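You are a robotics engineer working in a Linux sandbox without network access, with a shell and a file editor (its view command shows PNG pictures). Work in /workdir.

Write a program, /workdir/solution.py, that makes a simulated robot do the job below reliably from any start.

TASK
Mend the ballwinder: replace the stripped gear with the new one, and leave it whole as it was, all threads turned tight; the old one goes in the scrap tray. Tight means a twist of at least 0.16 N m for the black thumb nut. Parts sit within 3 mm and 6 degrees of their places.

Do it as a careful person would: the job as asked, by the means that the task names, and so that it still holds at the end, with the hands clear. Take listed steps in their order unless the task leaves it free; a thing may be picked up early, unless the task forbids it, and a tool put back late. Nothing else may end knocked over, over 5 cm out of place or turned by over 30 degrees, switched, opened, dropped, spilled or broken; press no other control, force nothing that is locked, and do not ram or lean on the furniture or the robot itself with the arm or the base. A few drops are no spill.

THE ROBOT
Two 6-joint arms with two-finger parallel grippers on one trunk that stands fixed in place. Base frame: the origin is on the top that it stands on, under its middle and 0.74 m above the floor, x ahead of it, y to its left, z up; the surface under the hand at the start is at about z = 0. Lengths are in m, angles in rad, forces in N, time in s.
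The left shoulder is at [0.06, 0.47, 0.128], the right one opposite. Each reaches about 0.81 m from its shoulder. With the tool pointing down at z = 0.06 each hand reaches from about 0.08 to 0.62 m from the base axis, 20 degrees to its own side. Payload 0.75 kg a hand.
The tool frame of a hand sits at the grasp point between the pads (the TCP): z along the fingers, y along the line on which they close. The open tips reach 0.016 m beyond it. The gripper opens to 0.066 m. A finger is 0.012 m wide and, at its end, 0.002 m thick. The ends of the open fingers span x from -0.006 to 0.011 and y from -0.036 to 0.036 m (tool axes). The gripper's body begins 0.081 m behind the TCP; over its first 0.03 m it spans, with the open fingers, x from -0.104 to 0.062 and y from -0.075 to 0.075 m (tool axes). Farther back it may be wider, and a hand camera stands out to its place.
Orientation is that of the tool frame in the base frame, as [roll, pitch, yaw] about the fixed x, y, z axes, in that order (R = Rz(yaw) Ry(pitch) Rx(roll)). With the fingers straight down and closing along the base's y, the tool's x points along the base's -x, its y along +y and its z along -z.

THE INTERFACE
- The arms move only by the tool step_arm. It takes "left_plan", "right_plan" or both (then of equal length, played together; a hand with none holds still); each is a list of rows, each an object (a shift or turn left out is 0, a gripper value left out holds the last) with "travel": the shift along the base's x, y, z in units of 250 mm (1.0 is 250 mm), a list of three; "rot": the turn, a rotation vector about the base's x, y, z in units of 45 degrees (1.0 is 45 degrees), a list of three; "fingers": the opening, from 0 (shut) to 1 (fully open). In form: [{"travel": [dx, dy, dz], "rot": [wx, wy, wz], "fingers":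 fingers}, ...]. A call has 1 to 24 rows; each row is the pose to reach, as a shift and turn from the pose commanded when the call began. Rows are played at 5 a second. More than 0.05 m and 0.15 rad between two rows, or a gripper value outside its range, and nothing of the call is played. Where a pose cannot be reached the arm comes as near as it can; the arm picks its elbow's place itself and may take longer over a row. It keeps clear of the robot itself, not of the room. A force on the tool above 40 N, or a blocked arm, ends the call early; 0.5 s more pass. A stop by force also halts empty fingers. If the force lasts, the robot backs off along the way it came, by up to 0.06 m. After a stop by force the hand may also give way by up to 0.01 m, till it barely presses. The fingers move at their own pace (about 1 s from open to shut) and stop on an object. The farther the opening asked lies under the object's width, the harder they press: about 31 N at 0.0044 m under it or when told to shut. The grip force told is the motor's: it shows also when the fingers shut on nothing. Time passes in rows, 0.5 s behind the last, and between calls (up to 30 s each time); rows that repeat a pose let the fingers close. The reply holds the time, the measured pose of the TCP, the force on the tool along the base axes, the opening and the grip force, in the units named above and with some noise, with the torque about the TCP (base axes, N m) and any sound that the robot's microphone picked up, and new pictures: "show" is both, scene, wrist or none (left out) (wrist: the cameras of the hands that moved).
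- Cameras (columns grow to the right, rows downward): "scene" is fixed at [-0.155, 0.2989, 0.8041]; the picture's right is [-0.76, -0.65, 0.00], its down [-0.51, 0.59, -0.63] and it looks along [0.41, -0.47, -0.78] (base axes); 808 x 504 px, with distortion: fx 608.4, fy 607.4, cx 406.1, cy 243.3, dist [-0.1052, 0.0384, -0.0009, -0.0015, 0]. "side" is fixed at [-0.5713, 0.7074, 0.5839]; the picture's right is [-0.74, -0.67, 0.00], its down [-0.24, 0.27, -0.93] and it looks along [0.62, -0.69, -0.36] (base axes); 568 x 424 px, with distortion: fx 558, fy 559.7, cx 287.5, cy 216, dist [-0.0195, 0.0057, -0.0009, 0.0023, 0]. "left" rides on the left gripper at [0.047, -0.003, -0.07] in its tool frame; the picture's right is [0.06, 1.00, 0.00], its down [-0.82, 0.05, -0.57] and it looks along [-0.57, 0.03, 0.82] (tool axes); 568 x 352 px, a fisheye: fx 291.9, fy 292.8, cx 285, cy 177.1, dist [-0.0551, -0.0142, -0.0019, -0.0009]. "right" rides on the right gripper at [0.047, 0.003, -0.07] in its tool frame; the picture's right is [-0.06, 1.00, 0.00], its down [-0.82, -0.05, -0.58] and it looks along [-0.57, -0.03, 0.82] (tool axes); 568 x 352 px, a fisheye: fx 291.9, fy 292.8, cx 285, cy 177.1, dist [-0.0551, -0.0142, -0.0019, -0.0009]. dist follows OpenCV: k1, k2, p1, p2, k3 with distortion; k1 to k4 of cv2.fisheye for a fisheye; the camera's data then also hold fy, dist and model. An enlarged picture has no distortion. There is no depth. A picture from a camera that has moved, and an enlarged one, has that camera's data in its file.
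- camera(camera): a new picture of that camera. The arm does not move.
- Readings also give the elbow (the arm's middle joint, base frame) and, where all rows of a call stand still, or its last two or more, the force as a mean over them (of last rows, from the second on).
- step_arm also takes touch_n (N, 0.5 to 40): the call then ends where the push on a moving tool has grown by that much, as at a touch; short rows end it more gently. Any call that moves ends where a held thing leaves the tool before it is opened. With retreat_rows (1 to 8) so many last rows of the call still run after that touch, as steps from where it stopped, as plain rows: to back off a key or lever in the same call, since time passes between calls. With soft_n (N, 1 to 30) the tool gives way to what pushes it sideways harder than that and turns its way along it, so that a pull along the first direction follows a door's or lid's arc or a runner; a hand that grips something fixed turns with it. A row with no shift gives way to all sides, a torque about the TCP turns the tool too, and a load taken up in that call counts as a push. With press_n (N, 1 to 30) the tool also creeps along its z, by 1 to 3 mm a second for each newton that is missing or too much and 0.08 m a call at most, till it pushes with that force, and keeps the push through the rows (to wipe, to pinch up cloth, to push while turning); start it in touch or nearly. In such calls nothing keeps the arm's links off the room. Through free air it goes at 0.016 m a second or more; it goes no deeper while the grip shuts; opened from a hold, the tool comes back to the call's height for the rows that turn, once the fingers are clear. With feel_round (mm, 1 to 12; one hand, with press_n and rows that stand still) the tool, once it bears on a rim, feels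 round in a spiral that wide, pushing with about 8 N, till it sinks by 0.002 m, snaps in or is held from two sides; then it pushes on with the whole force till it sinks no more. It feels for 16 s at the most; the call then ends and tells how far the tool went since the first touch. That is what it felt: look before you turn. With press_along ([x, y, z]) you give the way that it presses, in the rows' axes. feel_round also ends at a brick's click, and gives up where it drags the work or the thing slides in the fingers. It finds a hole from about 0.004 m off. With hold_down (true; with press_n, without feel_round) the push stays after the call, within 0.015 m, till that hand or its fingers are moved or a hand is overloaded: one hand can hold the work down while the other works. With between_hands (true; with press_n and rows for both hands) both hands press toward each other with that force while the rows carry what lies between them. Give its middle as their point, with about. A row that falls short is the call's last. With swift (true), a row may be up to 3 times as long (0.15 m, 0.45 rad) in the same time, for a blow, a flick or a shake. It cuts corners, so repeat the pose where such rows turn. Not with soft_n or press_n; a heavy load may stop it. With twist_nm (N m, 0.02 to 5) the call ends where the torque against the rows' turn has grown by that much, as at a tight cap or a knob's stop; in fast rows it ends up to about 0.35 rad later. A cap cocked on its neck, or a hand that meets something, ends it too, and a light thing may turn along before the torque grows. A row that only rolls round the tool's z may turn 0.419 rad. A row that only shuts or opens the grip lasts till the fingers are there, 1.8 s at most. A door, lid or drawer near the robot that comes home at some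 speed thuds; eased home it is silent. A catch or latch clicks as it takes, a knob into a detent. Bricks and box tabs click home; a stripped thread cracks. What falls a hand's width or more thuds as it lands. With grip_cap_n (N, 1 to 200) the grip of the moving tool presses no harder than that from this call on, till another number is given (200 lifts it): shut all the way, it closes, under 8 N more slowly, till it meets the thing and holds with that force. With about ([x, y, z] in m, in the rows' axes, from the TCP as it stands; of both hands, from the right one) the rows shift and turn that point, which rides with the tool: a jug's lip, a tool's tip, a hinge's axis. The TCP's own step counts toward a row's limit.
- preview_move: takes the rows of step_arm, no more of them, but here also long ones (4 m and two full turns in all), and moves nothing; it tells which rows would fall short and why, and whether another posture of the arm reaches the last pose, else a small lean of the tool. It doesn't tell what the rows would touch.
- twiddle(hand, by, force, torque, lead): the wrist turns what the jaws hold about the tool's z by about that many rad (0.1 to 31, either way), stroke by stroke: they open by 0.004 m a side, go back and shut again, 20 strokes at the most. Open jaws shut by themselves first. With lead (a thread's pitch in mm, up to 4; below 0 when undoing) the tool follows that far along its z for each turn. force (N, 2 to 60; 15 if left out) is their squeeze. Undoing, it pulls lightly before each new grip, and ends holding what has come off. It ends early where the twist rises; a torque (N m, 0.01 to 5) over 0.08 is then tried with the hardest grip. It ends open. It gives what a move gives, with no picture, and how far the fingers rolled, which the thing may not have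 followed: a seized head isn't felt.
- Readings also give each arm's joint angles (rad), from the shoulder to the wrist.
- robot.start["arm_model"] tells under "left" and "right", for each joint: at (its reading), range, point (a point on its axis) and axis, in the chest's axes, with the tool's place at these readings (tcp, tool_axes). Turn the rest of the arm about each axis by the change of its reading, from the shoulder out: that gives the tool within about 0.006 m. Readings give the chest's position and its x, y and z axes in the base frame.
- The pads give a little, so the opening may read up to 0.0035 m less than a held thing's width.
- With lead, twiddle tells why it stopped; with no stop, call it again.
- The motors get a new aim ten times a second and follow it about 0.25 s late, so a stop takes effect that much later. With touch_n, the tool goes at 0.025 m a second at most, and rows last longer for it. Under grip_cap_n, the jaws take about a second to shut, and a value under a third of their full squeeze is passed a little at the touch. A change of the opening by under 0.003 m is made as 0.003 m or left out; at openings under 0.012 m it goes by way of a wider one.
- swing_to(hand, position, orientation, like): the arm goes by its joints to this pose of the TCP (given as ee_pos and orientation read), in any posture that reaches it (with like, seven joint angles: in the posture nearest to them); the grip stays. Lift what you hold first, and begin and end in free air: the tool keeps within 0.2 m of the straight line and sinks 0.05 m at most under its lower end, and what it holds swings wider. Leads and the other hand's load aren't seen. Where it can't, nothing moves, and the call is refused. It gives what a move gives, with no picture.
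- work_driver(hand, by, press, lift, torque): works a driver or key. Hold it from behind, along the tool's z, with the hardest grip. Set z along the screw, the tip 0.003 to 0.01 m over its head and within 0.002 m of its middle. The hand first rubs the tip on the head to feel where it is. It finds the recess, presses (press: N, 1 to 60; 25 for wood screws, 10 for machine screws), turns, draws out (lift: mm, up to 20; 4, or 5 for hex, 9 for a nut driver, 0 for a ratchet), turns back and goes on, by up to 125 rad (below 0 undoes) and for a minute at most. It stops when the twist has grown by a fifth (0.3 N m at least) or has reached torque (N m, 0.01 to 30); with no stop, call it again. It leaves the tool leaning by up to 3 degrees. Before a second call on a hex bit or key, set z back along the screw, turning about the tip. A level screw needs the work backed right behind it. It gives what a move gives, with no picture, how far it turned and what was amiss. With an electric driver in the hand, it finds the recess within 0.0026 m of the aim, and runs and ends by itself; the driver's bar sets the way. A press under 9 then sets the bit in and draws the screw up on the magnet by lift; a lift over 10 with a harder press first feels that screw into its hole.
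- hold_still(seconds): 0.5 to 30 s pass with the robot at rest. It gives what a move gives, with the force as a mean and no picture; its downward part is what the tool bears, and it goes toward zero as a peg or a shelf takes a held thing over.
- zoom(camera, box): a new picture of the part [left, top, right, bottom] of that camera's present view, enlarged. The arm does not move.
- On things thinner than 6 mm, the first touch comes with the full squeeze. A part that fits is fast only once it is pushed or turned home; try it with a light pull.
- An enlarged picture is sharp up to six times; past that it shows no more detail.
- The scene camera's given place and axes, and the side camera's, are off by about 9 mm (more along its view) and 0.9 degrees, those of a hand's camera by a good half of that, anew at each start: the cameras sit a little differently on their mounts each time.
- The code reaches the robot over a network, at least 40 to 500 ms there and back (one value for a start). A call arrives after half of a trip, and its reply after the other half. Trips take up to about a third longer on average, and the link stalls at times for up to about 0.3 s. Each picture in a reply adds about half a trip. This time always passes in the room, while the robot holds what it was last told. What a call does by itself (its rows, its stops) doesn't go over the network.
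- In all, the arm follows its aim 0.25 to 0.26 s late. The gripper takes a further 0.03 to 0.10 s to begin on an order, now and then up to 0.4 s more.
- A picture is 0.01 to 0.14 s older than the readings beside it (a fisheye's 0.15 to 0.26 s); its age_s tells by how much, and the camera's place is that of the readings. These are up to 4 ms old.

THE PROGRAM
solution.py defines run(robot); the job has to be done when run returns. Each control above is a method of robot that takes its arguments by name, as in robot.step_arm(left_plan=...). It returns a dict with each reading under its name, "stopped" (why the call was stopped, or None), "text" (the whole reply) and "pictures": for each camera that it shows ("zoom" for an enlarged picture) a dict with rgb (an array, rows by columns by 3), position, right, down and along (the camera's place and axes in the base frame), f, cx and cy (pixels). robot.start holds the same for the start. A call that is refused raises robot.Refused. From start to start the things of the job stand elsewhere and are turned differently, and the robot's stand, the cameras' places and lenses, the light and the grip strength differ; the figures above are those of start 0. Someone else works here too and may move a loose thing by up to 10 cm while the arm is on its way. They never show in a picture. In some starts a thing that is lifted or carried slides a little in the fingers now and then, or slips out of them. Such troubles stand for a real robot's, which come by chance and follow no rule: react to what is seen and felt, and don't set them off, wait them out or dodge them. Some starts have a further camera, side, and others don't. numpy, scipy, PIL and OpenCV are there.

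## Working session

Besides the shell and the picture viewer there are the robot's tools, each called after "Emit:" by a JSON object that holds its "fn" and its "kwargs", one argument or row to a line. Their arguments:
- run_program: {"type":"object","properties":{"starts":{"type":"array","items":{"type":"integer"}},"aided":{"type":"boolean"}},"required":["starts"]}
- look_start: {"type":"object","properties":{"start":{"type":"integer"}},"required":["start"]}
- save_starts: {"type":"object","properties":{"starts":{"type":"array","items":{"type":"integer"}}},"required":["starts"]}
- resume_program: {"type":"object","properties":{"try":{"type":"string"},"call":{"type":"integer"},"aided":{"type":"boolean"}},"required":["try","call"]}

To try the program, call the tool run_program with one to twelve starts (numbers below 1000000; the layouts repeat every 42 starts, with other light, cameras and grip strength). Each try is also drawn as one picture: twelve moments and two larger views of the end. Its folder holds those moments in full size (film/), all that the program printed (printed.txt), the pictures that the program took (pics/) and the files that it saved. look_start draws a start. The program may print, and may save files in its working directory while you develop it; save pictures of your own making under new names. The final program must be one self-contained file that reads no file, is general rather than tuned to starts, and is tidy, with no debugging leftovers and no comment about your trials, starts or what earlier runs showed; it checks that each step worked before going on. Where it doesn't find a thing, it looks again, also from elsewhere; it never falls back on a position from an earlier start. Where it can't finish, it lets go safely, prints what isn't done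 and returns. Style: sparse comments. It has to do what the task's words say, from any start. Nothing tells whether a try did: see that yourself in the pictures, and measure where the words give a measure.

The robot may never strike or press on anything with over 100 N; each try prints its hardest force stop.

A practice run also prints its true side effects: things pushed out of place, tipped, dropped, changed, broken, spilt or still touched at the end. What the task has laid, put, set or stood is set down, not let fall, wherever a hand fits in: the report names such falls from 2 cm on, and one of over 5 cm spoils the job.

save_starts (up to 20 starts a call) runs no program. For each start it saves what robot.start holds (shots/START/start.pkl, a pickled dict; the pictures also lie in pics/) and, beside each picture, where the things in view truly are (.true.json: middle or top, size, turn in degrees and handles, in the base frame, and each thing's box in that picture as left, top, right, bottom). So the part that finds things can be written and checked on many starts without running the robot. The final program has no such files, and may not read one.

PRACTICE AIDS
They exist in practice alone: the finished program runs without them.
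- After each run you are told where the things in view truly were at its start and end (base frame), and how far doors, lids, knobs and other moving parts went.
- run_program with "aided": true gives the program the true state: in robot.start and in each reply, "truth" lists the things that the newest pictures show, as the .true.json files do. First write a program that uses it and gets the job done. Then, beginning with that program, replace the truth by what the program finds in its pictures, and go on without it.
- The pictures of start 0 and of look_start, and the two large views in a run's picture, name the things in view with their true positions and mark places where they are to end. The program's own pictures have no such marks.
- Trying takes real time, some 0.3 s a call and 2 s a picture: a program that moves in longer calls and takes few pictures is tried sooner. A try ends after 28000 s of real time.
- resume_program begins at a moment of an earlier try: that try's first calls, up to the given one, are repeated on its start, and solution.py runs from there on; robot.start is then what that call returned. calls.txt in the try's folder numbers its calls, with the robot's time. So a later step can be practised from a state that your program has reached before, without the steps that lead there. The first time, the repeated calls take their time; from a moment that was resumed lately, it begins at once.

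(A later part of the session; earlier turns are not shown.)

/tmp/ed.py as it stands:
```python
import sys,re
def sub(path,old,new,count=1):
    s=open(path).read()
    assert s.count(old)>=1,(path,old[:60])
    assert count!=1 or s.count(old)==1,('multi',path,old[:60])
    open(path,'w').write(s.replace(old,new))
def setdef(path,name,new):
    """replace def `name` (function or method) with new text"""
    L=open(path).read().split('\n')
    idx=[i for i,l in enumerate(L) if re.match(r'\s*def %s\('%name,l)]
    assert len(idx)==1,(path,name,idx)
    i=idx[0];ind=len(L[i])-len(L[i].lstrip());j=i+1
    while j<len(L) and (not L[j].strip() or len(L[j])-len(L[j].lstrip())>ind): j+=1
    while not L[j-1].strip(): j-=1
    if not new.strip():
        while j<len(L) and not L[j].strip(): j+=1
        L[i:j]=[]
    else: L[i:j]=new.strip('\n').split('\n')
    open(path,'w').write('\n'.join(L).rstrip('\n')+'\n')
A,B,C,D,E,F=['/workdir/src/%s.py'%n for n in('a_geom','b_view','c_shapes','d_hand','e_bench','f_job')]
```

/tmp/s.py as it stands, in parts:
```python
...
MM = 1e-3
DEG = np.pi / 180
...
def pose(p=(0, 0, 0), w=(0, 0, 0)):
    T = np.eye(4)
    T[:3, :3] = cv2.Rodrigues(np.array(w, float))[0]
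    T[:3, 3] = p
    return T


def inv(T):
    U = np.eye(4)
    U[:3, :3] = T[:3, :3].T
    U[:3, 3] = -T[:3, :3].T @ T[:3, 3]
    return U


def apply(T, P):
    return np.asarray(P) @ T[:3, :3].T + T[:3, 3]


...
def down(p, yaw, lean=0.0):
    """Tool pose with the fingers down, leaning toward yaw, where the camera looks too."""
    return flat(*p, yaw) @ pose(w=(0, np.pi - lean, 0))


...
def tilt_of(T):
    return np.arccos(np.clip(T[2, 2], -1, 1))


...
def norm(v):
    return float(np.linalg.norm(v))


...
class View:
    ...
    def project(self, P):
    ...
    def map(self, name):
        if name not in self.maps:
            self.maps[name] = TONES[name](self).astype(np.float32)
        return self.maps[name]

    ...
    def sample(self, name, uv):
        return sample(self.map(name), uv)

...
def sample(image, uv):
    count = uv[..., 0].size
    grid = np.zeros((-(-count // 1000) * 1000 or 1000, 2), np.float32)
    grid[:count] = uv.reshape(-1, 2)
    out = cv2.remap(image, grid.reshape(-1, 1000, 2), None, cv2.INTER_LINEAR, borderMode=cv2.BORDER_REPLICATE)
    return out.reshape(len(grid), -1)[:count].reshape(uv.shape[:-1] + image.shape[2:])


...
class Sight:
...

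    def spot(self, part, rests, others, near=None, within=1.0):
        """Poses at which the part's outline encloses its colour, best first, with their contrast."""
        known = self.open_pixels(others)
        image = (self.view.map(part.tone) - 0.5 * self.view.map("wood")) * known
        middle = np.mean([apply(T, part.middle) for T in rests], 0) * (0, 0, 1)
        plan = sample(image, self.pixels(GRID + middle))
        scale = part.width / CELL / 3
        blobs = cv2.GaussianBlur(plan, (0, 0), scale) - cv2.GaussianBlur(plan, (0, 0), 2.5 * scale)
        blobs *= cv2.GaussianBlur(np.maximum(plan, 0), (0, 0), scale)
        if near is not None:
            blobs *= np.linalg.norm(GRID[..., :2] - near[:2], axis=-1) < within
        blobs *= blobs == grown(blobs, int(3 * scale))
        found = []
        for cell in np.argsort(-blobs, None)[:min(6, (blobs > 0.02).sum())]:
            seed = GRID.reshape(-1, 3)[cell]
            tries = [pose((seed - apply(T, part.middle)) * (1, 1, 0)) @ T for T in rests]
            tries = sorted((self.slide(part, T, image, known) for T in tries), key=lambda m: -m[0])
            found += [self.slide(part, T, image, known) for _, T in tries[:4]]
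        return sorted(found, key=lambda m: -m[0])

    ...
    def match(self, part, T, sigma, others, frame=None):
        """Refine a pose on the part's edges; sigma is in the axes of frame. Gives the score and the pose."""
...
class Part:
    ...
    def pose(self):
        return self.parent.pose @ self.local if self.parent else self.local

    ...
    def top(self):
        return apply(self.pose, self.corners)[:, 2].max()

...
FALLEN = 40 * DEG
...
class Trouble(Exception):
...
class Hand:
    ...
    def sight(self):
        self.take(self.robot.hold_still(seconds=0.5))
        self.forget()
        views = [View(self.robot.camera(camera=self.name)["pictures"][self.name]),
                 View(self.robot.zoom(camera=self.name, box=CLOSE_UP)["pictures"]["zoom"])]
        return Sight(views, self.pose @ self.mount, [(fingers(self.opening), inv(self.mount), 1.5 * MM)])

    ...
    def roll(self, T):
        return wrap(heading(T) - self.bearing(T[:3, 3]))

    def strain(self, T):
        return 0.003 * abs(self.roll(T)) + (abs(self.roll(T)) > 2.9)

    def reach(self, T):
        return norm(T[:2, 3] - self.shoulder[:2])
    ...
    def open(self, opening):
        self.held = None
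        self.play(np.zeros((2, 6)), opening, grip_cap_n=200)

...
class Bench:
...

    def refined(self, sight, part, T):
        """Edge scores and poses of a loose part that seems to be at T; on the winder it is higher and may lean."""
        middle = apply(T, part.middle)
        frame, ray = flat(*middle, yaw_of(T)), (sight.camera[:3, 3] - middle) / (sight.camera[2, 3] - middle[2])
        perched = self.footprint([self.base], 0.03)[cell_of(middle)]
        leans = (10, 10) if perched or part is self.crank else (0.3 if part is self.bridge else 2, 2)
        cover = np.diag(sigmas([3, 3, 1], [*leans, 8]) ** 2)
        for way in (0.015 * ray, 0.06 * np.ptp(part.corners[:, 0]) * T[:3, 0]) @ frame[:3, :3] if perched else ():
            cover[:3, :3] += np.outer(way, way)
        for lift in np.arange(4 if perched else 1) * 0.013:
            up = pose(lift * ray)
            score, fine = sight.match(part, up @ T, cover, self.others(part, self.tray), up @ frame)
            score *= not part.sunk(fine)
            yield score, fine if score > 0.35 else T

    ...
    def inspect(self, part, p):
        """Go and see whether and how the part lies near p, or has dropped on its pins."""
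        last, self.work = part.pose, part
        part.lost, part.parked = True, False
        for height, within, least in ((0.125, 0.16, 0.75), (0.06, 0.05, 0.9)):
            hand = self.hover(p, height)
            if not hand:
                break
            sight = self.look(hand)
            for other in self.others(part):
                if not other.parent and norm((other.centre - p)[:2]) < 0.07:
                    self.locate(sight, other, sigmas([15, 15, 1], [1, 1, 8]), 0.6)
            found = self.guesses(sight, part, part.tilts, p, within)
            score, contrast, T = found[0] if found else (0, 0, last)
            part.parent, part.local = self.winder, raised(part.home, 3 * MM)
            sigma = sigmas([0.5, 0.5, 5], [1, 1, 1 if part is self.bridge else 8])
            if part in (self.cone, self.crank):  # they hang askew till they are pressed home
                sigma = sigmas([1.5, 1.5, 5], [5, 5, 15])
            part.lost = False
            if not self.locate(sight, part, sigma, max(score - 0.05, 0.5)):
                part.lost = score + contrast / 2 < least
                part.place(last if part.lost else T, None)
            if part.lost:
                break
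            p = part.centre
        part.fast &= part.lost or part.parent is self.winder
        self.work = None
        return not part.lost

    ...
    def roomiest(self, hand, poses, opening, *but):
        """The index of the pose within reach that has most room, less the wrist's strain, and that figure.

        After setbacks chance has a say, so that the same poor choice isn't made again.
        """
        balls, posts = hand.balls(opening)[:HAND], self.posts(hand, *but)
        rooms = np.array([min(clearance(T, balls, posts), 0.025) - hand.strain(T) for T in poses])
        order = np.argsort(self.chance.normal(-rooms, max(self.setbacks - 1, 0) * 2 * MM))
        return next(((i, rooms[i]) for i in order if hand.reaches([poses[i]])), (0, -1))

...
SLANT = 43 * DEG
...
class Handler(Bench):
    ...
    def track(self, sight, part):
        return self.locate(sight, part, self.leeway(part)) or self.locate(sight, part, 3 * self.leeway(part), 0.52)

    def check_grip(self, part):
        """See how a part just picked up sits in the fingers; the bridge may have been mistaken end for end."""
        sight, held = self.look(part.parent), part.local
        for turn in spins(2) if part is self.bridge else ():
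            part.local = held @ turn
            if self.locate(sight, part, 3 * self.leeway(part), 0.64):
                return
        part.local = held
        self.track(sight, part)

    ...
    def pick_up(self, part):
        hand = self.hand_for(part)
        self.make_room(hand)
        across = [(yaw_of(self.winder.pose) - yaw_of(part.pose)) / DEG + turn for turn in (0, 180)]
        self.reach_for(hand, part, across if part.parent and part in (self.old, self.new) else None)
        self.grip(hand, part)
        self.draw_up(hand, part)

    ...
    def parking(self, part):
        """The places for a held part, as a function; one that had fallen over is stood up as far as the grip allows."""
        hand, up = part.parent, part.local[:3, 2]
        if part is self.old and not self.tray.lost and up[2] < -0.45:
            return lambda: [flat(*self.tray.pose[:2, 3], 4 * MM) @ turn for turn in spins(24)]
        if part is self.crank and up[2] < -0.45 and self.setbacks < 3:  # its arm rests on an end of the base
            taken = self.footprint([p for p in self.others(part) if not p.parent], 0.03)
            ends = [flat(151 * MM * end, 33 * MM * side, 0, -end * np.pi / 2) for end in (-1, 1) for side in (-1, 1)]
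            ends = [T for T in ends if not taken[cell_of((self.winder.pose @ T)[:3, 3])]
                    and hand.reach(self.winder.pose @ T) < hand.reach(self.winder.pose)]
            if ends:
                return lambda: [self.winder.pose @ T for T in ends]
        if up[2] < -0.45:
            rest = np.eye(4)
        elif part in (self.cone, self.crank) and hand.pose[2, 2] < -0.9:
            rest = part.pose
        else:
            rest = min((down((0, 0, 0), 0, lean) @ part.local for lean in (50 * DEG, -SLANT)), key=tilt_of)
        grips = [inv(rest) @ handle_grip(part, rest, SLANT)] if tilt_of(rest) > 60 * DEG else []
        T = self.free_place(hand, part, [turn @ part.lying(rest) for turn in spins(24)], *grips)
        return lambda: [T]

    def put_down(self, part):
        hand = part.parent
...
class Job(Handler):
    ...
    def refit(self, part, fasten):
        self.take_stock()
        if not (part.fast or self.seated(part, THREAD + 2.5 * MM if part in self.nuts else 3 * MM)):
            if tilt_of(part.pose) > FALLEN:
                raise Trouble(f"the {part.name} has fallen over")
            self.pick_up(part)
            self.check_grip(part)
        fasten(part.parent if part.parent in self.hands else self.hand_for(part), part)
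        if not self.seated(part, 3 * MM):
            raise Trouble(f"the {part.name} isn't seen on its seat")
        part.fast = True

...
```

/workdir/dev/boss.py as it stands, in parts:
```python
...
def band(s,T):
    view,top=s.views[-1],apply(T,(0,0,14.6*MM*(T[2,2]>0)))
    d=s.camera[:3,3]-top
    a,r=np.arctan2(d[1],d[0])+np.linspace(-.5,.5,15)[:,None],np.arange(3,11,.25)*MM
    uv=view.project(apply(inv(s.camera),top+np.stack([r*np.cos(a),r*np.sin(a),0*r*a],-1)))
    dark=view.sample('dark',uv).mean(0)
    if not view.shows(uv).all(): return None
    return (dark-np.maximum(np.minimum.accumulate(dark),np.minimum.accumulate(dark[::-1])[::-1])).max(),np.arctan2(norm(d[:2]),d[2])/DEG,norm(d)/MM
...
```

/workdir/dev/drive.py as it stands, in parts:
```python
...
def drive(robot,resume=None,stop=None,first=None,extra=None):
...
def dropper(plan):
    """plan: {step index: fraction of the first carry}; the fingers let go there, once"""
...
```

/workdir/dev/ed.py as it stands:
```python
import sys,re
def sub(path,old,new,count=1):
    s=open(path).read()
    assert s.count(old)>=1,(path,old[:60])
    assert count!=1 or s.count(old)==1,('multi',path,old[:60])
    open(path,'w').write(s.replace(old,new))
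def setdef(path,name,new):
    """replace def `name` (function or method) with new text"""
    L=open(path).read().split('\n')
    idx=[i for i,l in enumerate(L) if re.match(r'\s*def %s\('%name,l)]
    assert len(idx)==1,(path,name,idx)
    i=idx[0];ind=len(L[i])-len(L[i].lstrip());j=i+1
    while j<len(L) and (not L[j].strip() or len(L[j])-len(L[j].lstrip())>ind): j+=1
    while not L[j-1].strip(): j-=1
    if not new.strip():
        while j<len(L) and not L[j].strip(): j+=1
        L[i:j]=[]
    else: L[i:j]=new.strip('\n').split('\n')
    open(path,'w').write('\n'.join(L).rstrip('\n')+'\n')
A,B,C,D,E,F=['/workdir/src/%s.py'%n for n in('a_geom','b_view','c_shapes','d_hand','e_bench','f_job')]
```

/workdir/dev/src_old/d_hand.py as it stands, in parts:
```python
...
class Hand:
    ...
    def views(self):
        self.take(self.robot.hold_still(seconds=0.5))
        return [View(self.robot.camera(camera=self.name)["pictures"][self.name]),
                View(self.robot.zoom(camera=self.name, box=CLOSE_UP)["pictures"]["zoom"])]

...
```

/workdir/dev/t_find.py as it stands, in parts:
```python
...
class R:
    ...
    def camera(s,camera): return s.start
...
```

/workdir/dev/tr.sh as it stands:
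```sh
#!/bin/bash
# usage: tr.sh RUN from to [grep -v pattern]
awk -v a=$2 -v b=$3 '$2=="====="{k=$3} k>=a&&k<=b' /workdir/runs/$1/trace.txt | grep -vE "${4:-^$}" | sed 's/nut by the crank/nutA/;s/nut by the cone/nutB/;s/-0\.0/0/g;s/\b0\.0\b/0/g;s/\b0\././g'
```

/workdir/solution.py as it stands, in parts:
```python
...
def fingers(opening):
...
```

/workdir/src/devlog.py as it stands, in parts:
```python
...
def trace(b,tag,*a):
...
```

```bash
cd /workdir && python3 - <<'EOF'
import sys; sys.path.insert(0,'dev')
from ed import *
sub(B,'''    def spot(self, part, rests,''','''    def band(self, centre, inner, outer):
        """How much darker than both its sides the darkest band is round a centre, on a level face's near side."""
        view, eye = self.views[-1], self.camera[:3, 3] - centre
        a, r = np.arctan2(eye[1], eye[0]) + np.linspace(-0.5, 0.5, 15)[:, None], np.arange(inner, outer, MM / 4)
        P = centre + np.stack([r * np.cos(a), r * np.sin(a), 0 * r * a], -1)
        dark = view.sample("dark", view.project(apply(inv(self.camera), P))).mean(0)
        return (dark - np.maximum(*(np.minimum.accumulate(dark[::way])[::way] for way in (1, -1)))).max()

    def spot(self, part, rests,''')
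sub(E,'''    def refined(self, sight, part, T):''','''    def check_face(self, sight, part):
        """A nut that seems upright is upside down if the wall of its boss shows on top."""
        if part in self.nuts and part.parent is not self.winder and tilt_of(part.pose) < 25 * DEG:
            if sight.band(apply(part.pose, 2 * part.middle), 3 * MM, 11 * MM) > 0.24:
                part.local = part.local @ pose(2 * part.middle, (np.pi, 0, 0))

    def refined(self, sight, part, T):''')
sub(E,'''                break
            p = part.centre
''','''                break
            self.check_face(sight, part)
            p = part.centre
''')
sub(F,'''        part.local = held
        self.track(sight, part)
''','''        part.local = held
        self.track(sight, part)
        self.check_face(sight, part)
''')
sub(F,'''            if tilt_of(part.pose) > FALLEN:
                raise Trouble(f"the {part.name} has fallen over")
            self.pick_up(part)
            self.check_grip(part)
''','''            if tilt_of(part.pose) < FALLEN:
                self.pick_up(part)
                self.check_grip(part)
            if tilt_of(part.pose) >= FALLEN:
                raise Trouble(f"the {part.name} isn't the right way up")
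''')
sub(F,'''        if up[2] < -0.45:
            rest = np.eye(4)
        elif part in (self.cone, self.crank) and hand.pose[2, 2] < -0.9:
            rest = part.pose
        else:
            rest = min((down((0, 0, 0), 0, lean) @ part.local for lean in (50 * DEG, -SLANT)), key=tilt_of)
''','''        rest = min((down((0, 0, 0), 0, lean) @ part.local for lean in (50 * DEG, -SLANT)), key=tilt_of)
        if up[2] < -0.45:
            rest = np.eye(4)
        elif hand.pose[2, 2] < -0.9 and (part in (self.cone, self.crank) or tilt_of(rest) > 105 * DEG):
            rest = part.pose
''')
setdef(D,'strain','''    def strain(self, T):
        """A penalty for a rolled wrist, and for a gripper so near the shoulder that the arm is in its own way."""
        cramped = max(0.195 - norm(apply(T, (0, 0, -0.1)) - self.shoulder), 0)
        return 0.003 * abs(self.roll(T)) + (abs(self.roll(T)) > 2.9) + 0.7 * cramped''')
sub(E,"less the wrist's strain","less the arm's strain")
EOF
python3 dev/build.py /tmp/s.py
cat > dev/tilts.py <<'EOF'
import glob,re,sys
for r in sorted(sum((glob.glob(f'/workdir/runs/{a}*') for a in sys.argv[1:]),[])):
    seq={};step=0;body=0
    for ln in open(r+'/trace.txt'):
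        body+="robot's body" in ln
        if m:=re.search(r'===== (\d+) ',ln): step=int(m[1])
        if m:=re.match(r'\d+ DROP (.*?) \[',ln): seq.setdefault(m[1],[]).append('D')
        if m:=re.match(r'(\d+) locate (.*?) \[.*True true-est \[(.*)\] tilt (\S+)',ln):
            s=seq.setdefault(m[2],[]);t=int(float(m[4]))
            if not s or s[-1]=='D' or abs(s[-1]-t)>12: s.append(t)
            else: s[-1]=t
    print(r[14:],step,'body',body,*['| %s: %s'%(k.replace('nut by the ','nut-'),' '.join(map(str,v))) for k,v in seq.items() if len(v)>1 or v[0]>3])
EOF
python3 dev/tilts.py 053 054 055 057
```

```text
unused globals set()
1894 lines; longest 120
053_start157 13 body 0 | crank: 0 21 0
053_start158 13 body 0 | crank: 1 21 0
053_start159 13 body 0 | crank: 1 21 0
053_start162 13 body 0 | crank: 1 21 0
053_start163 13 body 6 | crank: 1 90 0 | nut-crank: 5 180
053_start164 13 body 0 | crank: 3 91 21 0
053_start176 13 body 0 | crank: 3 21 0
053_start177 13 body 0 | crank: 1 91 0
053_start189 13 body 0 | crank: 1 20 0
053_start203 13 body 71 | crank: 1 90 0 | bridge: 1 19 0
054_start165 13 body 3 | nut-cone: 0 D 180 90 140 179 90 40 0 D 90 0 | stripped gear: 1 D
054_start166 13 body 0 | crank: 3 D 91 4 D 91 0 | new gear: 0 D 137 180 90 137 44 0
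054_start167 8 body 0 | crank: 4 | nut-crank: 0 D 0 | bridge: 0 D 90
054_start168 13 body 0 | cone: 3 D 99 0 | nut-crank: 1 D 0 | bridge: 0 D 0
054_start190 13 body 6 | crank: 4 D 90 20 1 90 4 33 D 90 0 | new gear: 0 D 0
054_start191 12 body 0 | cone: 0 D 100 | nut-crank: 0 D 179 90 40 0 | bridge: 0 D 0
054_start192 1 body 0 | cone: 1 D 100
054_start193 13 body 0 | nut-cone: 1 D 179 90 60 0 D 179 90 40 0 | stripped gear: 2 D 0
054_start42 13 body 0 | nut-cone: 0 D 0 | nut-crank: 0 D 179 90 39 0 | new gear: 0 D 138 44 0
054_start69 13 body 0 | nut-crank: 0 D 0 | bridge: 0 D 1 180 D 0
055_start192 13 body 0 | cone: 2 D 100 0 | nut-crank: 0 D 1 179 90 40 0 | bridge: 0 D 0
055_start194 13 body 0 | crank: 3 D 91 4 D 91 2 20 1 | new gear: 0 D 0
055_start195 13 body 0 | cone: 0 D 0 | nut-crank: 0 D 180 90 40 0 | bridge: 0 D 0
055_start196 13 body 0 | cone: 2 D 100 0 | nut-crank: 0 D 0 | bridge: 0 D 0
055_start198 13 body 12 | crank: 4 D 90 2 20 D 91 21 5 22 90 20 0 | new gear: 0 D 1 70 0
055_start199 13 body 1 | cone: 0 D 100 0 | nut-crank: 0 D 0 | bridge: 0 D 0
057_start252 13 body 0 | cone: 3 D 99 0 | crank: 4 90 0 | nut-crank: 0 D 90 67 90 0 | bridge: 1 D 180
057_start253 13 body 8 | nut-cone: 0 D 178 90 0 D 1 179 90 0 | stripped gear: 0 D 0
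057_start254 13 body 0 | crank: 3 D 90 4 21 D 90 0 | new gear: 0 D 0
057_start255 13 body 9 | cone: 0 D 100 0 | nut-crank: 0 D 180 90 0 | bridge: 0 D 0
057_start256 1 body 110 | cone: 2 D 100
057_start257 13 body 22 | nut-cone: 0 D 180 130 180 D 180 131 180 | stripped gear: 0 D
057_start258 11 body 0 | crank: 2 D 91 4 D | new gear: 0 D 1 180 90 0
057_start259 13 body 0 | cone: 0 D 100 0 | nut-crank: 0 D 90 47 0 | bridge: 0 D 0 0
```

```bash
cd /workdir && grep -h "SETBACK" runs/053_start163/trace.txt runs/053_start203/trace.txt; grep "robot's body" runs/053_start203/trace.txt | awk '{print $1}' | tr '\n' ' '; echo; grep -E "=====" runs/053_start203/trace.txt | awk '{printf "%s:%s ",$1,$3}'; echo; awk '$1>=745&&$1<=775' runs/053_start203/trace.txt | grep -v "sink\|look" | cut -c1-130 | head -20
cat > dev/stub_nuts.py <<'EOF'
import sys; sys.path.insert(0,'/workdir/dev')
from drive import *
def run(robot):
    import builtins
    out=builtins.print
    builtins.print=lambda *a,**k: None if str(a[0]).endswith("slipped out of the fingers.") else out(*a,**k)
    n=int(os.getcwd().split("start")[-1]);rng=np.random.default_rng(n)
    drive(robot,first=dropper({k:rng.uniform(.1,1) for k in (2,4,9,10)}))
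EOF
cp dev/stub_nuts.py solution.py
```

```text
521 SETBACK the nut by the crank slipped out of the fingers
579 SETBACK something is in the way under the bridge
663 SETBACK the new gear isn't where it was
749 SETBACK the bridge isn't where it was
850 SETBACK the nut by the crank isn't where it was
1039 SETBACK the nut by the cone isn't where it was
1253 SETBACK the crank isn't where it was
1340 SETBACK the cone isn't where it was
323 SETBACK the nut by the cone came off its stud
762 SETBACK something is in the way under the bridge
845 SETBACK the new gear isn't where it was
930 SETBACK the bridge isn't where it was
1015 SETBACK the nut by the crank isn't where it was
1207 SETBACK the nut by the cone isn't where it was
1579 SETBACK the cone isn't where it was
378 379 380 381 382 383 384 385 386 387 388 389 390 391 392 393 395 396 397 398 399 400 401 402 404 405 406 407 408 409 410 411 413 414 415 416 417 418 419 420 422 423 424 425 426 427 428 429 431 432 433 434 435 436 437 438 440 441 442 443 444 445 446 447 756 757 758 759 760 761 762 
0:0 33:1 94:2 350:3 478:4 720:5 788:6 837:7 924:8 1009:9 1201:10 1509:11 1571:12 1655:13 
745 hand up r tip [1.7 -1.1 70.0] ax [0.1 0.4] roll 0.2 F [0.0 1.0 -4.6] Tz 0.03 op 27.5
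749 locate bridge [0.0 0.1 -0.1 -0.0 0.0 -0.0] 0.91 0.91 True true-est [0.3 -0.6 -0.5] tilt 1
749 place bridge [-8.0 -256.0] 135 16
749 OFFSET bridge [76.1 -60.1] [68.1 -316.1]
749 route right [65.9 -314.1 57.4] roll 0.8 lack 0 z [99.9 97.4]
754 locate bridge [0.8 -0.7 0.8 -14.2 -14.2 1.4] 0.93 0.86 True true-est [1.8 -0.8 -1.3] tilt 20
756 !! step_arm right hand out of reach, approached as far as the arm can: row 1 (row 1: the arm would meet the robot's body; shor
757 !! step_arm right hand out of reach, approached as far as the arm can: row 1 (row 1: the arm would meet the robot's body; shor
758 !! step_arm right hand out of reach, approached as far as the arm can: row 1 (row 1: the arm would meet the robot's body; shor
759 !! step_arm right hand out of reach, approached as far as the arm can: row 1 (row 1: the arm would meet the robot's body; shor
760 !! step_arm right hand out of reach, approached as far as the arm can: row 1 (row 1: the arm would meet the robot's body; shor
761 !! step_arm right hand out of reach, approached as far as the arm can: row 1 (row 1: the arm would meet the robot's body; shor
762 !! step_arm right hand out of reach, approached as far as the arm can: row 1 (row 1: the arm would meet the robot's body; shor
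762 SETBACK something is in the way under the bridge
765 locate bridge [0.3 -0.4 0.2 -6.1 -5.3 0.2] 0.91 0.86 True true-est [2.7 -0.3 -0.5] tilt 9
765 place bridge [208.0 -208.0] 105 4
765 route right [208.6 -211.7 56.5] roll 0.7 lack 0 z [126.4 126.4]
770 locate bridge [-0.4 1.5 0.0 18.3 4.8 -1.9] 0.88 0.88 True true-est [0.4 2.3 0.3] tilt 19
```

```bash
cd /workdir && dev/tr.sh 053_start203 3 3 'sink|look|out of reach' | cut -c1-140 | head -36; for r in 052_start147 049_start64 053_start189 053_start160 052_start160 052_start161; do [ -d runs/$r ] && { echo == $r; dev/tr.sh $r 3 3 'sink|look|locate' | grep -E "push|!!" | cut -c1-170 | uniq -f1 | head -4; }; done
```

```text
350 ===== 3 take off the crank t=418 real=643
351 route left [97.5 -38.7 88.1] roll 2.7 lack 0 z [263.3 108.1]
360 route right [105.7 -160.2 126.0] roll -1.4 lack 0 z [263.1 126.0]
365 locate crank [.3 .6 -.8 .4 1.2 1.2] .71 .43 True true-est [.3 1.4 1.2] tilt 0
370 locate crank [0 0 .1 -.4 .3 .1] .73 .41 True true-est [.2 1.5 1.2] tilt 0
374 locate crank [-.2 0 .5 -.2 .2 -.3] .64 .45 True true-est [.2 1.4 .8] tilt 0
376 hand round r tip [-46.3 -.1 53.5] ax [-.2 .1] roll -1.3 F [.3 2.4 -2.1] Tz 04 op 38.7
377 hand shut r tip [-46.2 -.4 53.9] ax [-.1 .1] roll -1.3 F [.1 1.9 -.6] Tz .00 op 18.9
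385 hand push l tip [65.0 -.7 47.6] ax [2.1 -27.4] roll 2.7 F [.7 3.8 9.9] Tz .00 op 0
385 hand up r tip [-46.2 -.4 53.9] ax [-.1 .1] roll -1.3 F [.1 1.9 -.6] Tz .00 op 18.9
394 hand up r tip [-46.5 -.4 54.6] ax [-.2 -.1] roll -1.3 F [-.7 -.6 -3.7] Tz 05 op 18.9
403 hand up r tip [-46.4 -.5 54.7] ax [-.1 .1] roll -1.3 F [-.6 -1.4 -8.1] Tz 07 op 18.9
412 hand up r tip [-46.4 -.7 54.7] ax [-.1 0] roll -1.3 F [.6 -.8 -9.3] Tz 02 op 18.9
421 hand up r tip [-46.4 -.7 54.7] ax [-.1 0] roll -1.3 F [.9 -1.2 -12.2] Tz 01 op 18.9
430 hand up r tip [-46.4 -.8 54.8] ax [-.2 .1] roll -1.3 F [-.5 -3.6 -17.0] Tz 02 op 18.9
439 hand up r tip [-46.4 -.9 54.8] ax [-.1 0] roll -1.3 F [-.6 -6.0 -19.0] Tz 02 op 18.9
448 hand up r tip [-45.2 -1.4 60.9] ax [.1 .6] roll -1.3 F [-.7 -9.8 -7.9] Tz .05 op 18.9
449 hand up r tip [-38.8 -2.5 72.9] ax [.3 2.2] roll -1.3 F [.9 1.4 -3.1] Tz .05 op 19.0
453 route left [210.0 380.0 260.0] roll -.2 lack 1 z [98.9 260.0]
458 locate crank [.4 -.1 -.3 -1.0 -.9 2.4] .56 .40 True true-est [-.2 0 -.1] tilt 3
458 OFFSET crank [-58.8 -16.5] [19.7 -283.2]
458 route right [19.9 -281.1 61.4] roll -.2 lack 0 z [112.4 61.4]
463 locate crank [.1 -.2 .1 -1.1 .1 .9] .68 .60 True true-est [-.2 -.6 -.1] tilt 1
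477 locate crank [15.9 7.0 .2 -1.7 -.2 -11.7] .12 .21 False true-est [4.9 1.8 -14.4] tilt 90
477 locate crank [13.3 24.4 -3.6 -19.0 -.8 -10.8] .23 .35 False true-est [-18.6 1.1 -3.3] tilt 90
== 052_start147
358 !! step_arm left hand out of reach, approached as far as the arm can: row 1 (row 1: the arm would meet the robot's body; short by .008 m and .017 rad)
364 hand push l tip [64.5 -1.0 48.1] ax [2.5 -27.4] roll 2.7 F [-.6 1.0 12.8] Tz .00 op 0
365 !! step_arm left hand out of reach, approached as far as the arm can: row 1 (row 1: the arm would meet the robot's body; short by .007 m and .017 rad)
366 !! step_arm left hand out of reach, approached as far as the arm can: row 1 (row 1: the arm would meet the robot's body; short by .008 m and .017 rad)
== 049_start64
384 hand push l tip [65.9 1.3 47.7] ax [1.9 -27.3] roll 2.7 F [-.4 5.7 20.4] Tz 01 op 0
391 !! step_arm heard: pop
395 !! step_arm left hand out of reach, approached as far as the arm can: row 1 (row 1: the arm would meet the robot's body; short by .006 m and 0 rad)
396 !! step_arm left hand out of reach, approached as far as the arm can: row 1 (row 1: the arm would meet the robot's body; short by .015 m and .035 rad)
== 053_start189
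364 hand push l tip [63.7 -.1 47.5] ax [.1 -27.7] roll 2.6 F [-.3 4.3 21.2] Tz .04 op 0
371 !! step_arm heard: pop
== 052_start160
380 hand push l tip [63.0 -.3 47.8] ax [-.5 -27.7] roll 2.6 F [-.3 5.5 21.7] Tz .02 op 0
385 !! step_arm heard: pop
== 052_start161
380 hand push l tip [63.9 -1.5 48.0] ax [0 -27.5] roll 2.6 F [-.4 3.0 20.3] Tz .03 op 0
387 !! step_arm heard: pop
```

Emit:
{"fn": "run_program", "kwargs": {
  "starts": [257,231,260,262,263,264,265,286],
  "aided": true
}}

```text
start 257: the program ran to its end; ended at 1799 s after 1857 calls; force stops 0; side effects: none; picture: runs/060_start257/film.png
truly, at the start (base frame, m): large drive gear middle [0.14, 0.097, 0.035], turned -90.0 degrees; spindle pinion middle [0.14, 0.009, 0.035], turned -90.0 degrees; new gear middle [0.104, -0.134, 0.01], turned -67.0 degrees; bridge plate middle [0.14, 0.05, 0.042], turned -90.0 degrees; black thumb nut middle [0.14, 0.15, 0.052], turned -90.0 degrees; black thumb nut middle [0.14, -0.05, 0.052], turned -90.0 degrees; ballwinder crank middle [0.119, 0.097, 0.073], turned -90.0 degrees; winding cone middle [0.14, 0.009, 0.094], turned -90.0 degrees; stripped gear middle [0.14, 0.041, 0.028], turned -90.0 degrees; scrap tray top [0.233, -0.199, 0.004], turned -79.0 degrees; leaflet middle [0.346, 0.116, 0.133], turned -86.0 degrees; scrap tray middle [0.233, -0.199, 0.013], turned -79.0 degrees; ballwinder base middle [0.14, 0.05, 0.029], turned -90.0 degrees
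truly, at the end (base frame, m): large drive gear middle [0.14, 0.096, 0.035], turned -91.0 degrees; spindle pinion middle [0.139, 0.008, 0.035], turned -107.0 degrees; new gear middle [0.139, 0.04, 0.028], turned -33.0 degrees; bridge plate middle [0.14, 0.048, 0.042], turned -90.0 degrees; black thumb nut middle [0.14, 0.149, 0.052], turned -62.0 degrees; black thumb nut middle [0.139, -0.051, 0.052], turned 48.0 degrees; ballwinder crank middle [0.119, 0.096, 0.073], turned -90.0 degrees; winding cone middle [0.139, 0.008, 0.094], turned 32.0 degrees; stripped gear middle [0.237, -0.198, 0.014], turned -141.0 degrees; scrap tray top [0.233, -0.199, 0.004], turned -79.0 degrees; scrap tray middle [0.233, -0.199, 0.013], turned -79.0 degrees; leaflet middle [0.346, 0.116, 0.133], turned -86.0 degrees; ballwinder base middle [0.139, 0.049, 0.029], turned -90.0 degrees
Setback: there was no room round the nut by the cone.
ALL DONE
real 2097

start 231: the program ran to its end; ended at 1850 s after 1401 calls; force stops 0; side effects: none; picture: runs/060_start231/film.png
truly, at the start (base frame, m): large drive gear middle [0.11, -0.147, 0.035], turned 90.0 degrees; spindle pinion middle [0.11, -0.059, 0.035], turned 90.0 degrees; new gear middle [0.239, 0.097, 0.01], turned -23.0 degrees; bridge plate middle [0.11, -0.1, 0.042], turned 90.0 degrees; black thumb nut middle [0.11, -0.2, 0.052], turned 90.0 degrees; black thumb nut middle [0.11, 0.0, 0.052], turned 90.0 degrees; ballwinder crank middle [0.131, -0.147, 0.073], turned 90.0 degrees; winding cone middle [0.11, -0.059, 0.094], turned 90.0 degrees; stripped gear middle [0.11, -0.091, 0.028], turned 90.0 degrees; scrap tray top [0.06, 0.256, 0.004], turned 53.0 degrees; ballwinder base middle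 [0.11, -0.1, 0.029], turned 90.0 degrees; scrap tray middle [0.06, 0.256, 0.013], turned 53.0 degrees
truly, at the end (base frame, m): large drive gear middle [0.11, -0.146, 0.035], turned 91.0 degrees; spindle pinion middle [0.109, -0.058, 0.035], turned 78.0 degrees; new gear middle [0.109, -0.09, 0.028], turned -54.0 degrees; bridge plate middle [0.109, -0.098, 0.042], turned 90.0 degrees; black thumb nut middle [0.109, -0.199, 0.052], turned 179.0 degrees; black thumb nut middle [0.109, 0.001, 0.052], turned 157.0 degrees; ballwinder crank middle [0.13, -0.145, 0.073], turned 91.0 degrees; winding cone middle [0.109, -0.058, 0.094], turned -46.0 degrees; stripped gear middle [0.06, 0.257, 0.014], turned 129.0 degrees; scrap tray top [0.06, 0.256, 0.004], turned 53.0 degrees; scrap tray middle [0.06, 0.256, 0.013], turned 53.0 degrees; ballwinder base middle [0.109, -0.099, 0.029], turned 90.0 degrees
Setback: there was no room round the bridge.
ALL DONE
real 2084

start 260: the program ran to its end; ended at 1528 s after 1459 calls; force stops 0; side effects: none; picture: runs/060_start260/film.png
truly, at the start (base frame, m): large drive gear middle [0.11, -0.097, 0.035], turned 90.0 degrees; spindle pinion middle [0.11, -0.009, 0.035], turned 90.0 degrees; new gear middle [0.019, 0.115, 0.01], turned -133.0 degrees; bridge plate middle [0.11, -0.05, 0.042], turned 90.0 degrees; black thumb nut middle [0.11, -0.15, 0.052], turned 90.0 degrees; black thumb nut middle [0.11, 0.05, 0.052], turned 90.0 degrees; ballwinder crank middle [0.131, -0.097, 0.073], turned 90.0 degrees; winding cone middle [0.11, -0.009, 0.094], turned 90.0 degrees; stripped gear middle [0.11, -0.041, 0.028], turned 90.0 degrees; scrap tray top [0.204, 0.273, 0.004], turned -29.0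 degrees; ballwinder base middle [0.11, -0.05, 0.029], turned 90.0 degrees; scrap tray middle [0.204, 0.273, 0.013], turned -29.0 degrees
truly, at the end (base frame, m): large drive gear middle [0.109, -0.094, 0.035], turned 90.0 degrees; spindle pinion middle [0.109, -0.007, 0.035], turned 83.0 degrees; new gear middle [0.109, -0.039, 0.028], turned -147.0 degrees; bridge plate middle [0.109, -0.047, 0.042], turned 90.0 degrees; black thumb nut middle [0.11, -0.148, 0.052], turned -2.0 degrees; black thumb nut middle [0.108, 0.052, 0.052], turned 91.0 degrees; ballwinder crank middle [0.13, -0.094, 0.073], turned 90.0 degrees; winding cone middle [0.109, -0.007, 0.094], turned -29.0 degrees; stripped gear middle [0.204, 0.273, 0.014], turned 81.0 degrees; scrap tray top [0.204, 0.273, 0.004], turned -29.0 degrees; scrap tray middle [0.204, 0.273, 0.013], turned -29.0 degrees; ballwinder base middle [0.109, -0.048, 0.029], turned 90.0 degrees
Setback: there was no room round the nut by the crank.
ALL DONE
real 1811

start 262: the program ran to its end; ended at 1780 s after 1622 calls; force stops 1, the hardest at 40 N; side effects: none; picture: runs/060_start262/film.png
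truly, at the start (base frame, m): large drive gear middle [0.14, 0.097, 0.035], turned -90.0 degrees; spindle pinion middle [0.14, 0.009, 0.035], turned -90.0 degrees; new gear middle [0.055, -0.114, 0.01], turned -113.0 degrees; bridge plate middle [0.14, 0.05, 0.042], turned -90.0 degrees; black thumb nut middle [0.14, 0.15, 0.052], turned -90.0 degrees; black thumb nut middle [0.14, -0.05, 0.052], turned -90.0 degrees; ballwinder crank middle [0.119, 0.097, 0.073], turned -90.0 degrees; winding cone middle [0.14, 0.009, 0.094], turned -90.0 degrees; stripped gear middle [0.14, 0.041, 0.028], turned -90.0 degrees; scrap tray top [0.197, -0.2, 0.004], turned -96.0 degrees; leaflet middle [0.376, 0.111, 0.133], turned -78.0 degrees; scrap tray middle [0.197, -0.2, 0.013], turned -96.0 degrees; ballwinder base middle [0.14, 0.05, 0.029], turned -90.0 degrees
truly, at the end (base frame, m): large drive gear middle [0.138, 0.096, 0.035], turned -88.0 degrees; spindle pinion middle [0.137, 0.008, 0.035], turned -101.0 degrees; new gear middle [0.138, 0.041, 0.028], turned -102.0 degrees; bridge plate middle [0.138, 0.049, 0.042], turned -90.0 degrees; black thumb nut middle [0.138, 0.149, 0.052], turned -70.0 degrees; black thumb nut middle [0.137, -0.051, 0.052], turned 130.0 degrees; ballwinder crank middle [0.117, 0.096, 0.073], turned -90.0 degrees; winding cone middle [0.137, 0.008, 0.094], turned 31.0 degrees; stripped gear middle [0.197, -0.2, 0.014], turned -156.0 degrees; scrap tray top [0.197, -0.2, 0.004], turned -96.0 degrees; scrap tray middle [0.197, -0.2, 0.013], turned -96.0 degrees; leaflet middle [0.376, 0.111, 0.133], turned -79.0 degrees; ballwinder base middle [0.138, 0.049, 0.029], turned -90.0 degrees
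ALL DONE
real 1986

start 263: the program ran to its end; ended at 1798 s after 1672 calls; force stops 0; side effects: none; picture: runs/060_start263/film.png
truly, at the start (base frame, m): large drive gear middle [0.14, 0.097, 0.035], turned -90.0 degrees; spindle pinion middle [0.14, 0.009, 0.035], turned -90.0 degrees; new gear middle [0.088, -0.194, 0.01], turned 153.0 degrees; bridge plate middle [0.14, 0.05, 0.042], turned -90.0 degrees; black thumb nut middle [0.14, 0.15, 0.052], turned -90.0 degrees; black thumb nut middle [0.14, -0.05, 0.052], turned -90.0 degrees; ballwinder crank middle [0.119, 0.097, 0.073], turned -90.0 degrees; winding cone middle [0.14, 0.009, 0.094], turned -90.0 degrees; stripped gear middle [0.14, 0.041, 0.028], turned -90.0 degrees; scrap tray top [0.254, -0.231, 0.004], turned -170.0 degrees; scrap tray middle [0.254, -0.231, 0.013], turned -170.0 degrees; leaflet middle [0.441, 0.085, 0.133], turned -91.0 degrees; ballwinder base middle [0.14, 0.05, 0.029], turned -90.0 degrees
truly, at the end (base frame, m): large drive gear middle [0.139, 0.094, 0.035], turned -91.0 degrees; spindle pinion middle [0.138, 0.006, 0.035], turned -79.0 degrees; new gear middle [0.139, 0.038, 0.028], turned 153.0 degrees; bridge plate middle [0.138, 0.047, 0.042], turned -90.0 degrees; black thumb nut middle [0.139, 0.147, 0.052], turned 66.0 degrees; black thumb nut middle [0.138, -0.053, 0.052], turned -108.0 degrees; ballwinder crank middle [0.118, 0.094, 0.073], turned -90.0 degrees; winding cone middle [0.138, 0.006, 0.094], turned 35.0 degrees; stripped gear middle [0.255, -0.23, 0.014], turned -114.0 degrees; scrap tray top [0.254, -0.231, 0.004], turned -170.0 degrees; scrap tray middle [0.254, -0.231, 0.013], turned -170.0 degrees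; leaflet middle [0.441, 0.085, 0.133], turned -91.0 degrees; ballwinder base middle [0.138, 0.047, 0.029], turned -90.0 degrees
Setback: the cone isn't where it was.
ALL DONE
real 2014

start 264: the program ran to its end; ended at 1788 s after 1824 calls; force stops 0; side effects: none; picture: runs/060_start264/film.png
truly, at the start (base frame, m): large drive gear middle [0.14, 0.097, 0.035], turned -90.0 degrees; spindle pinion middle [0.14, 0.009, 0.035], turned -90.0 degrees; new gear middle [-0.002, -0.089, 0.01], turned -161.0 degrees; bridge plate middle [0.14, 0.05, 0.042], turned -90.0 degrees; black thumb nut middle [0.14, 0.15, 0.052], turned -90.0 degrees; black thumb nut middle [0.14, -0.05, 0.052], turned -90.0 degrees; ballwinder crank middle [0.119, 0.097, 0.073], turned -90.0 degrees; winding cone middle [0.14, 0.009, 0.094], turned -90.0 degrees; stripped gear middle [0.14, 0.041, 0.028], turned -90.0 degrees; scrap tray top [0.305, -0.284, 0.004], turned -105.0 degrees; leaflet middle [0.36, 0.124, 0.133], turned -73.0 degrees; scrap tray middle [0.305, -0.284, 0.013], turned -105.0 degrees; ballwinder base middle [0.14, 0.05, 0.029], turned -90.0 degrees
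truly, at the end (base frame, m): large drive gear middle [0.139, 0.091, 0.035], turned -91.0 degrees; spindle pinion middle [0.137, 0.003, 0.035], turned -76.0 degrees; new gear middle [0.137, 0.036, 0.028], turned -19.0 degrees; bridge plate middle [0.138, 0.044, 0.042], turned -91.0 degrees; black thumb nut middle [0.139, 0.144, 0.052], turned -173.0 degrees; black thumb nut middle [0.137, -0.056, 0.052], turned -131.0 degrees; ballwinder crank middle [0.118, 0.091, 0.073], turned -90.0 degrees; winding cone middle [0.137, 0.003, 0.094], turned 31.0 degrees; stripped gear middle [0.305, -0.282, 0.014], turned -174.0 degrees; scrap tray top [0.305, -0.284, 0.004], turned -105.0 degrees; scrap tray middle [0.305, -0.284, 0.013], turned -105.0 degrees; leaflet middle [0.36, 0.124, 0.133], turned -73.0 degrees; ballwinder base middle [0.138, 0.044, 0.029], turned -91.0 degrees
Setback: there was no room round the nut by the crank.
Setback: there was no room round the nut by the crank.
ALL DONE
real 2138

start 265: the program ran to its end; ended at 1386 s after 1395 calls; force stops 0; side effects: none; picture: runs/060_start265/film.png
truly, at the start (base frame, m): large drive gear middle [0.14, 0.097, 0.035], turned -90.0 degrees; spindle pinion middle [0.14, 0.009, 0.035], turned -90.0 degrees; new gear middle [0.011, -0.131, 0.01], turned 50.0 degrees; bridge plate middle [0.14, 0.05, 0.042], turned -90.0 degrees; black thumb nut middle [0.14, 0.15, 0.052], turned -90.0 degrees; black thumb nut middle [0.14, -0.05, 0.052], turned -90.0 degrees; ballwinder crank middle [0.119, 0.097, 0.073], turned -90.0 degrees; winding cone middle [0.14, 0.009, 0.094], turned -90.0 degrees; stripped gear middle [0.14, 0.041, 0.028], turned -90.0 degrees; scrap tray top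 [0.116, -0.231, 0.004], turned 4.0 degrees; leaflet middle [0.418, 0.133, 0.133], turned -105.0 degrees; scrap tray middle [0.116, -0.231, 0.013], turned 4.0 degrees; ballwinder base middle [0.14, 0.05, 0.029], turned -90.0 degrees
truly, at the end (base frame, m): large drive gear middle [0.139, 0.095, 0.035], turned -90.0 degrees; spindle pinion middle [0.138, 0.007, 0.035], turned -74.0 degrees; new gear middle [0.139, 0.04, 0.028], turned 90.0 degrees; bridge plate middle [0.139, 0.048, 0.042], turned -90.0 degrees; black thumb nut middle [0.139, 0.148, 0.052], turned -76.0 degrees; black thumb nut middle [0.138, -0.052, 0.052], turned 164.0 degrees; ballwinder crank middle [0.119, 0.095, 0.073], turned -90.0 degrees; winding cone middle [0.138, 0.007, 0.094], turned 30.0 degrees; stripped gear middle [0.116, -0.234, 0.014], turned -114.0 degrees; scrap tray top [0.116, -0.234, 0.004], turned 3.0 degrees; scrap tray middle [0.116, -0.234, 0.013], turned 3.0 degrees; leaflet middle [0.429, 0.13, 0.133], turned -107.0 degrees; ballwinder base middle [0.139, 0.048, 0.029], turned -90.0 degrees
Setback: the nut by the cone isn't where it was.
ALL DONE
real 1714

start 286: the program ran to its end; ended at 2164 s after 1737 calls; force stops 0; side effects: none; picture: runs/060_start286/film.png
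truly, at the start (base frame, m): large drive gear middle [0.11, -0.147, 0.035], turned 90.0 degrees; spindle pinion middle [0.11, -0.059, 0.035], turned 90.0 degrees; new gear middle [0.239, -0.025, 0.01], turned 119.0 degrees; bridge plate middle [0.11, -0.1, 0.042], turned 90.0 degrees; black thumb nut middle [0.11, -0.2, 0.052], turned 90.0 degrees; black thumb nut middle [0.11, 0.0, 0.052], turned 90.0 degrees; ballwinder crank middle [0.131, -0.147, 0.073], turned 90.0 degrees; winding cone middle [0.11, -0.059, 0.094], turned 90.0 degrees; stripped gear middle [0.11, -0.091, 0.028], turned 90.0 degrees; scrap tray top [0.026, 0.152, 0.004], turned -23.0 degrees
truly, at the end (base frame, m): large drive gear middle [0.109, -0.149, 0.035], turned 91.0 degrees; spindle pinion middle [0.109, -0.061, 0.035], turned 73.0 degrees; new gear middle [0.109, -0.093, 0.028], turned 134.0 degrees; bridge plate middle [0.109, -0.102, 0.042], turned 89.0 degrees; black thumb nut middle [0.108, -0.203, 0.052], turned 50.0 degrees; black thumb nut middle [0.11, -0.003, 0.052], turned -20.0 degrees; ballwinder crank middle [0.13, -0.149, 0.073], turned 90.0 degrees; winding cone middle [0.109, -0.061, 0.094], turned -48.0 degrees; stripped gear middle [0.025, 0.15, 0.014], turned 96.0 degrees; scrap tray top [0.026, 0.152, 0.004], turned -23.0 degrees; scrap tray middle [0.026, 0.152, 0.013], turned -23.0 degrees; ballwinder base middle [0.109, -0.103, 0.029], turned 89.0 degrees
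ALL DONE
real 2355
```

```bash
cd /workdir && python3 dev/tilts.py 060; ls; ls runs 2>/dev/null | tail -20
```

```text
060_start231 13 body 0 | nut-cone: 1 D 90 39 1 D 0 | nut-crank: 0 D 0 D 0
060_start257 13 body 0 | nut-cone: 0 D 90 60 0 D 180 90 0 | nut-crank: 0 D 180 90 0 D 180 90 0
060_start260 13 body 0 | nut-cone: 0 D 1 D 91 40 0 | nut-crank: 0 D 90 41 0 D 0
060_start262 13 body 0 | nut-cone: 0 D 180 89 0 D 0 | nut-crank: 0 D 2 179 90 0 D 90 47 0
060_start263 13 body 0 | nut-cone: 0 D 180 90 0 D 1 180 90 0 | nut-crank: 0 D 179 91 1 D 0
060_start264 13 body 0 | nut-cone: 1 D 1 D 179 90 0 | nut-crank: 0 D 0 D 179 91 0
060_start265 13 body 0 | nut-cone: 0 D 0 D 0 | nut-crank: 0 D 0 D 0
060_start286 13 body 0 | nut-cone: 0 D 90 39 0 D 90 0 | nut-crank: 0 D 7 180 90 0 D 1 180 90 0
dev
pics
runs
shots
solution.py
src
start0
056_start244
056_start245
057_start252
057_start253
057_start254
057_start255
057_start256
057_start257
057_start258
057_start259
058_start256
059_start258
060_start231
060_start257
060_start260
060_start262
060_start263
060_start264
060_start265
060_start286
```

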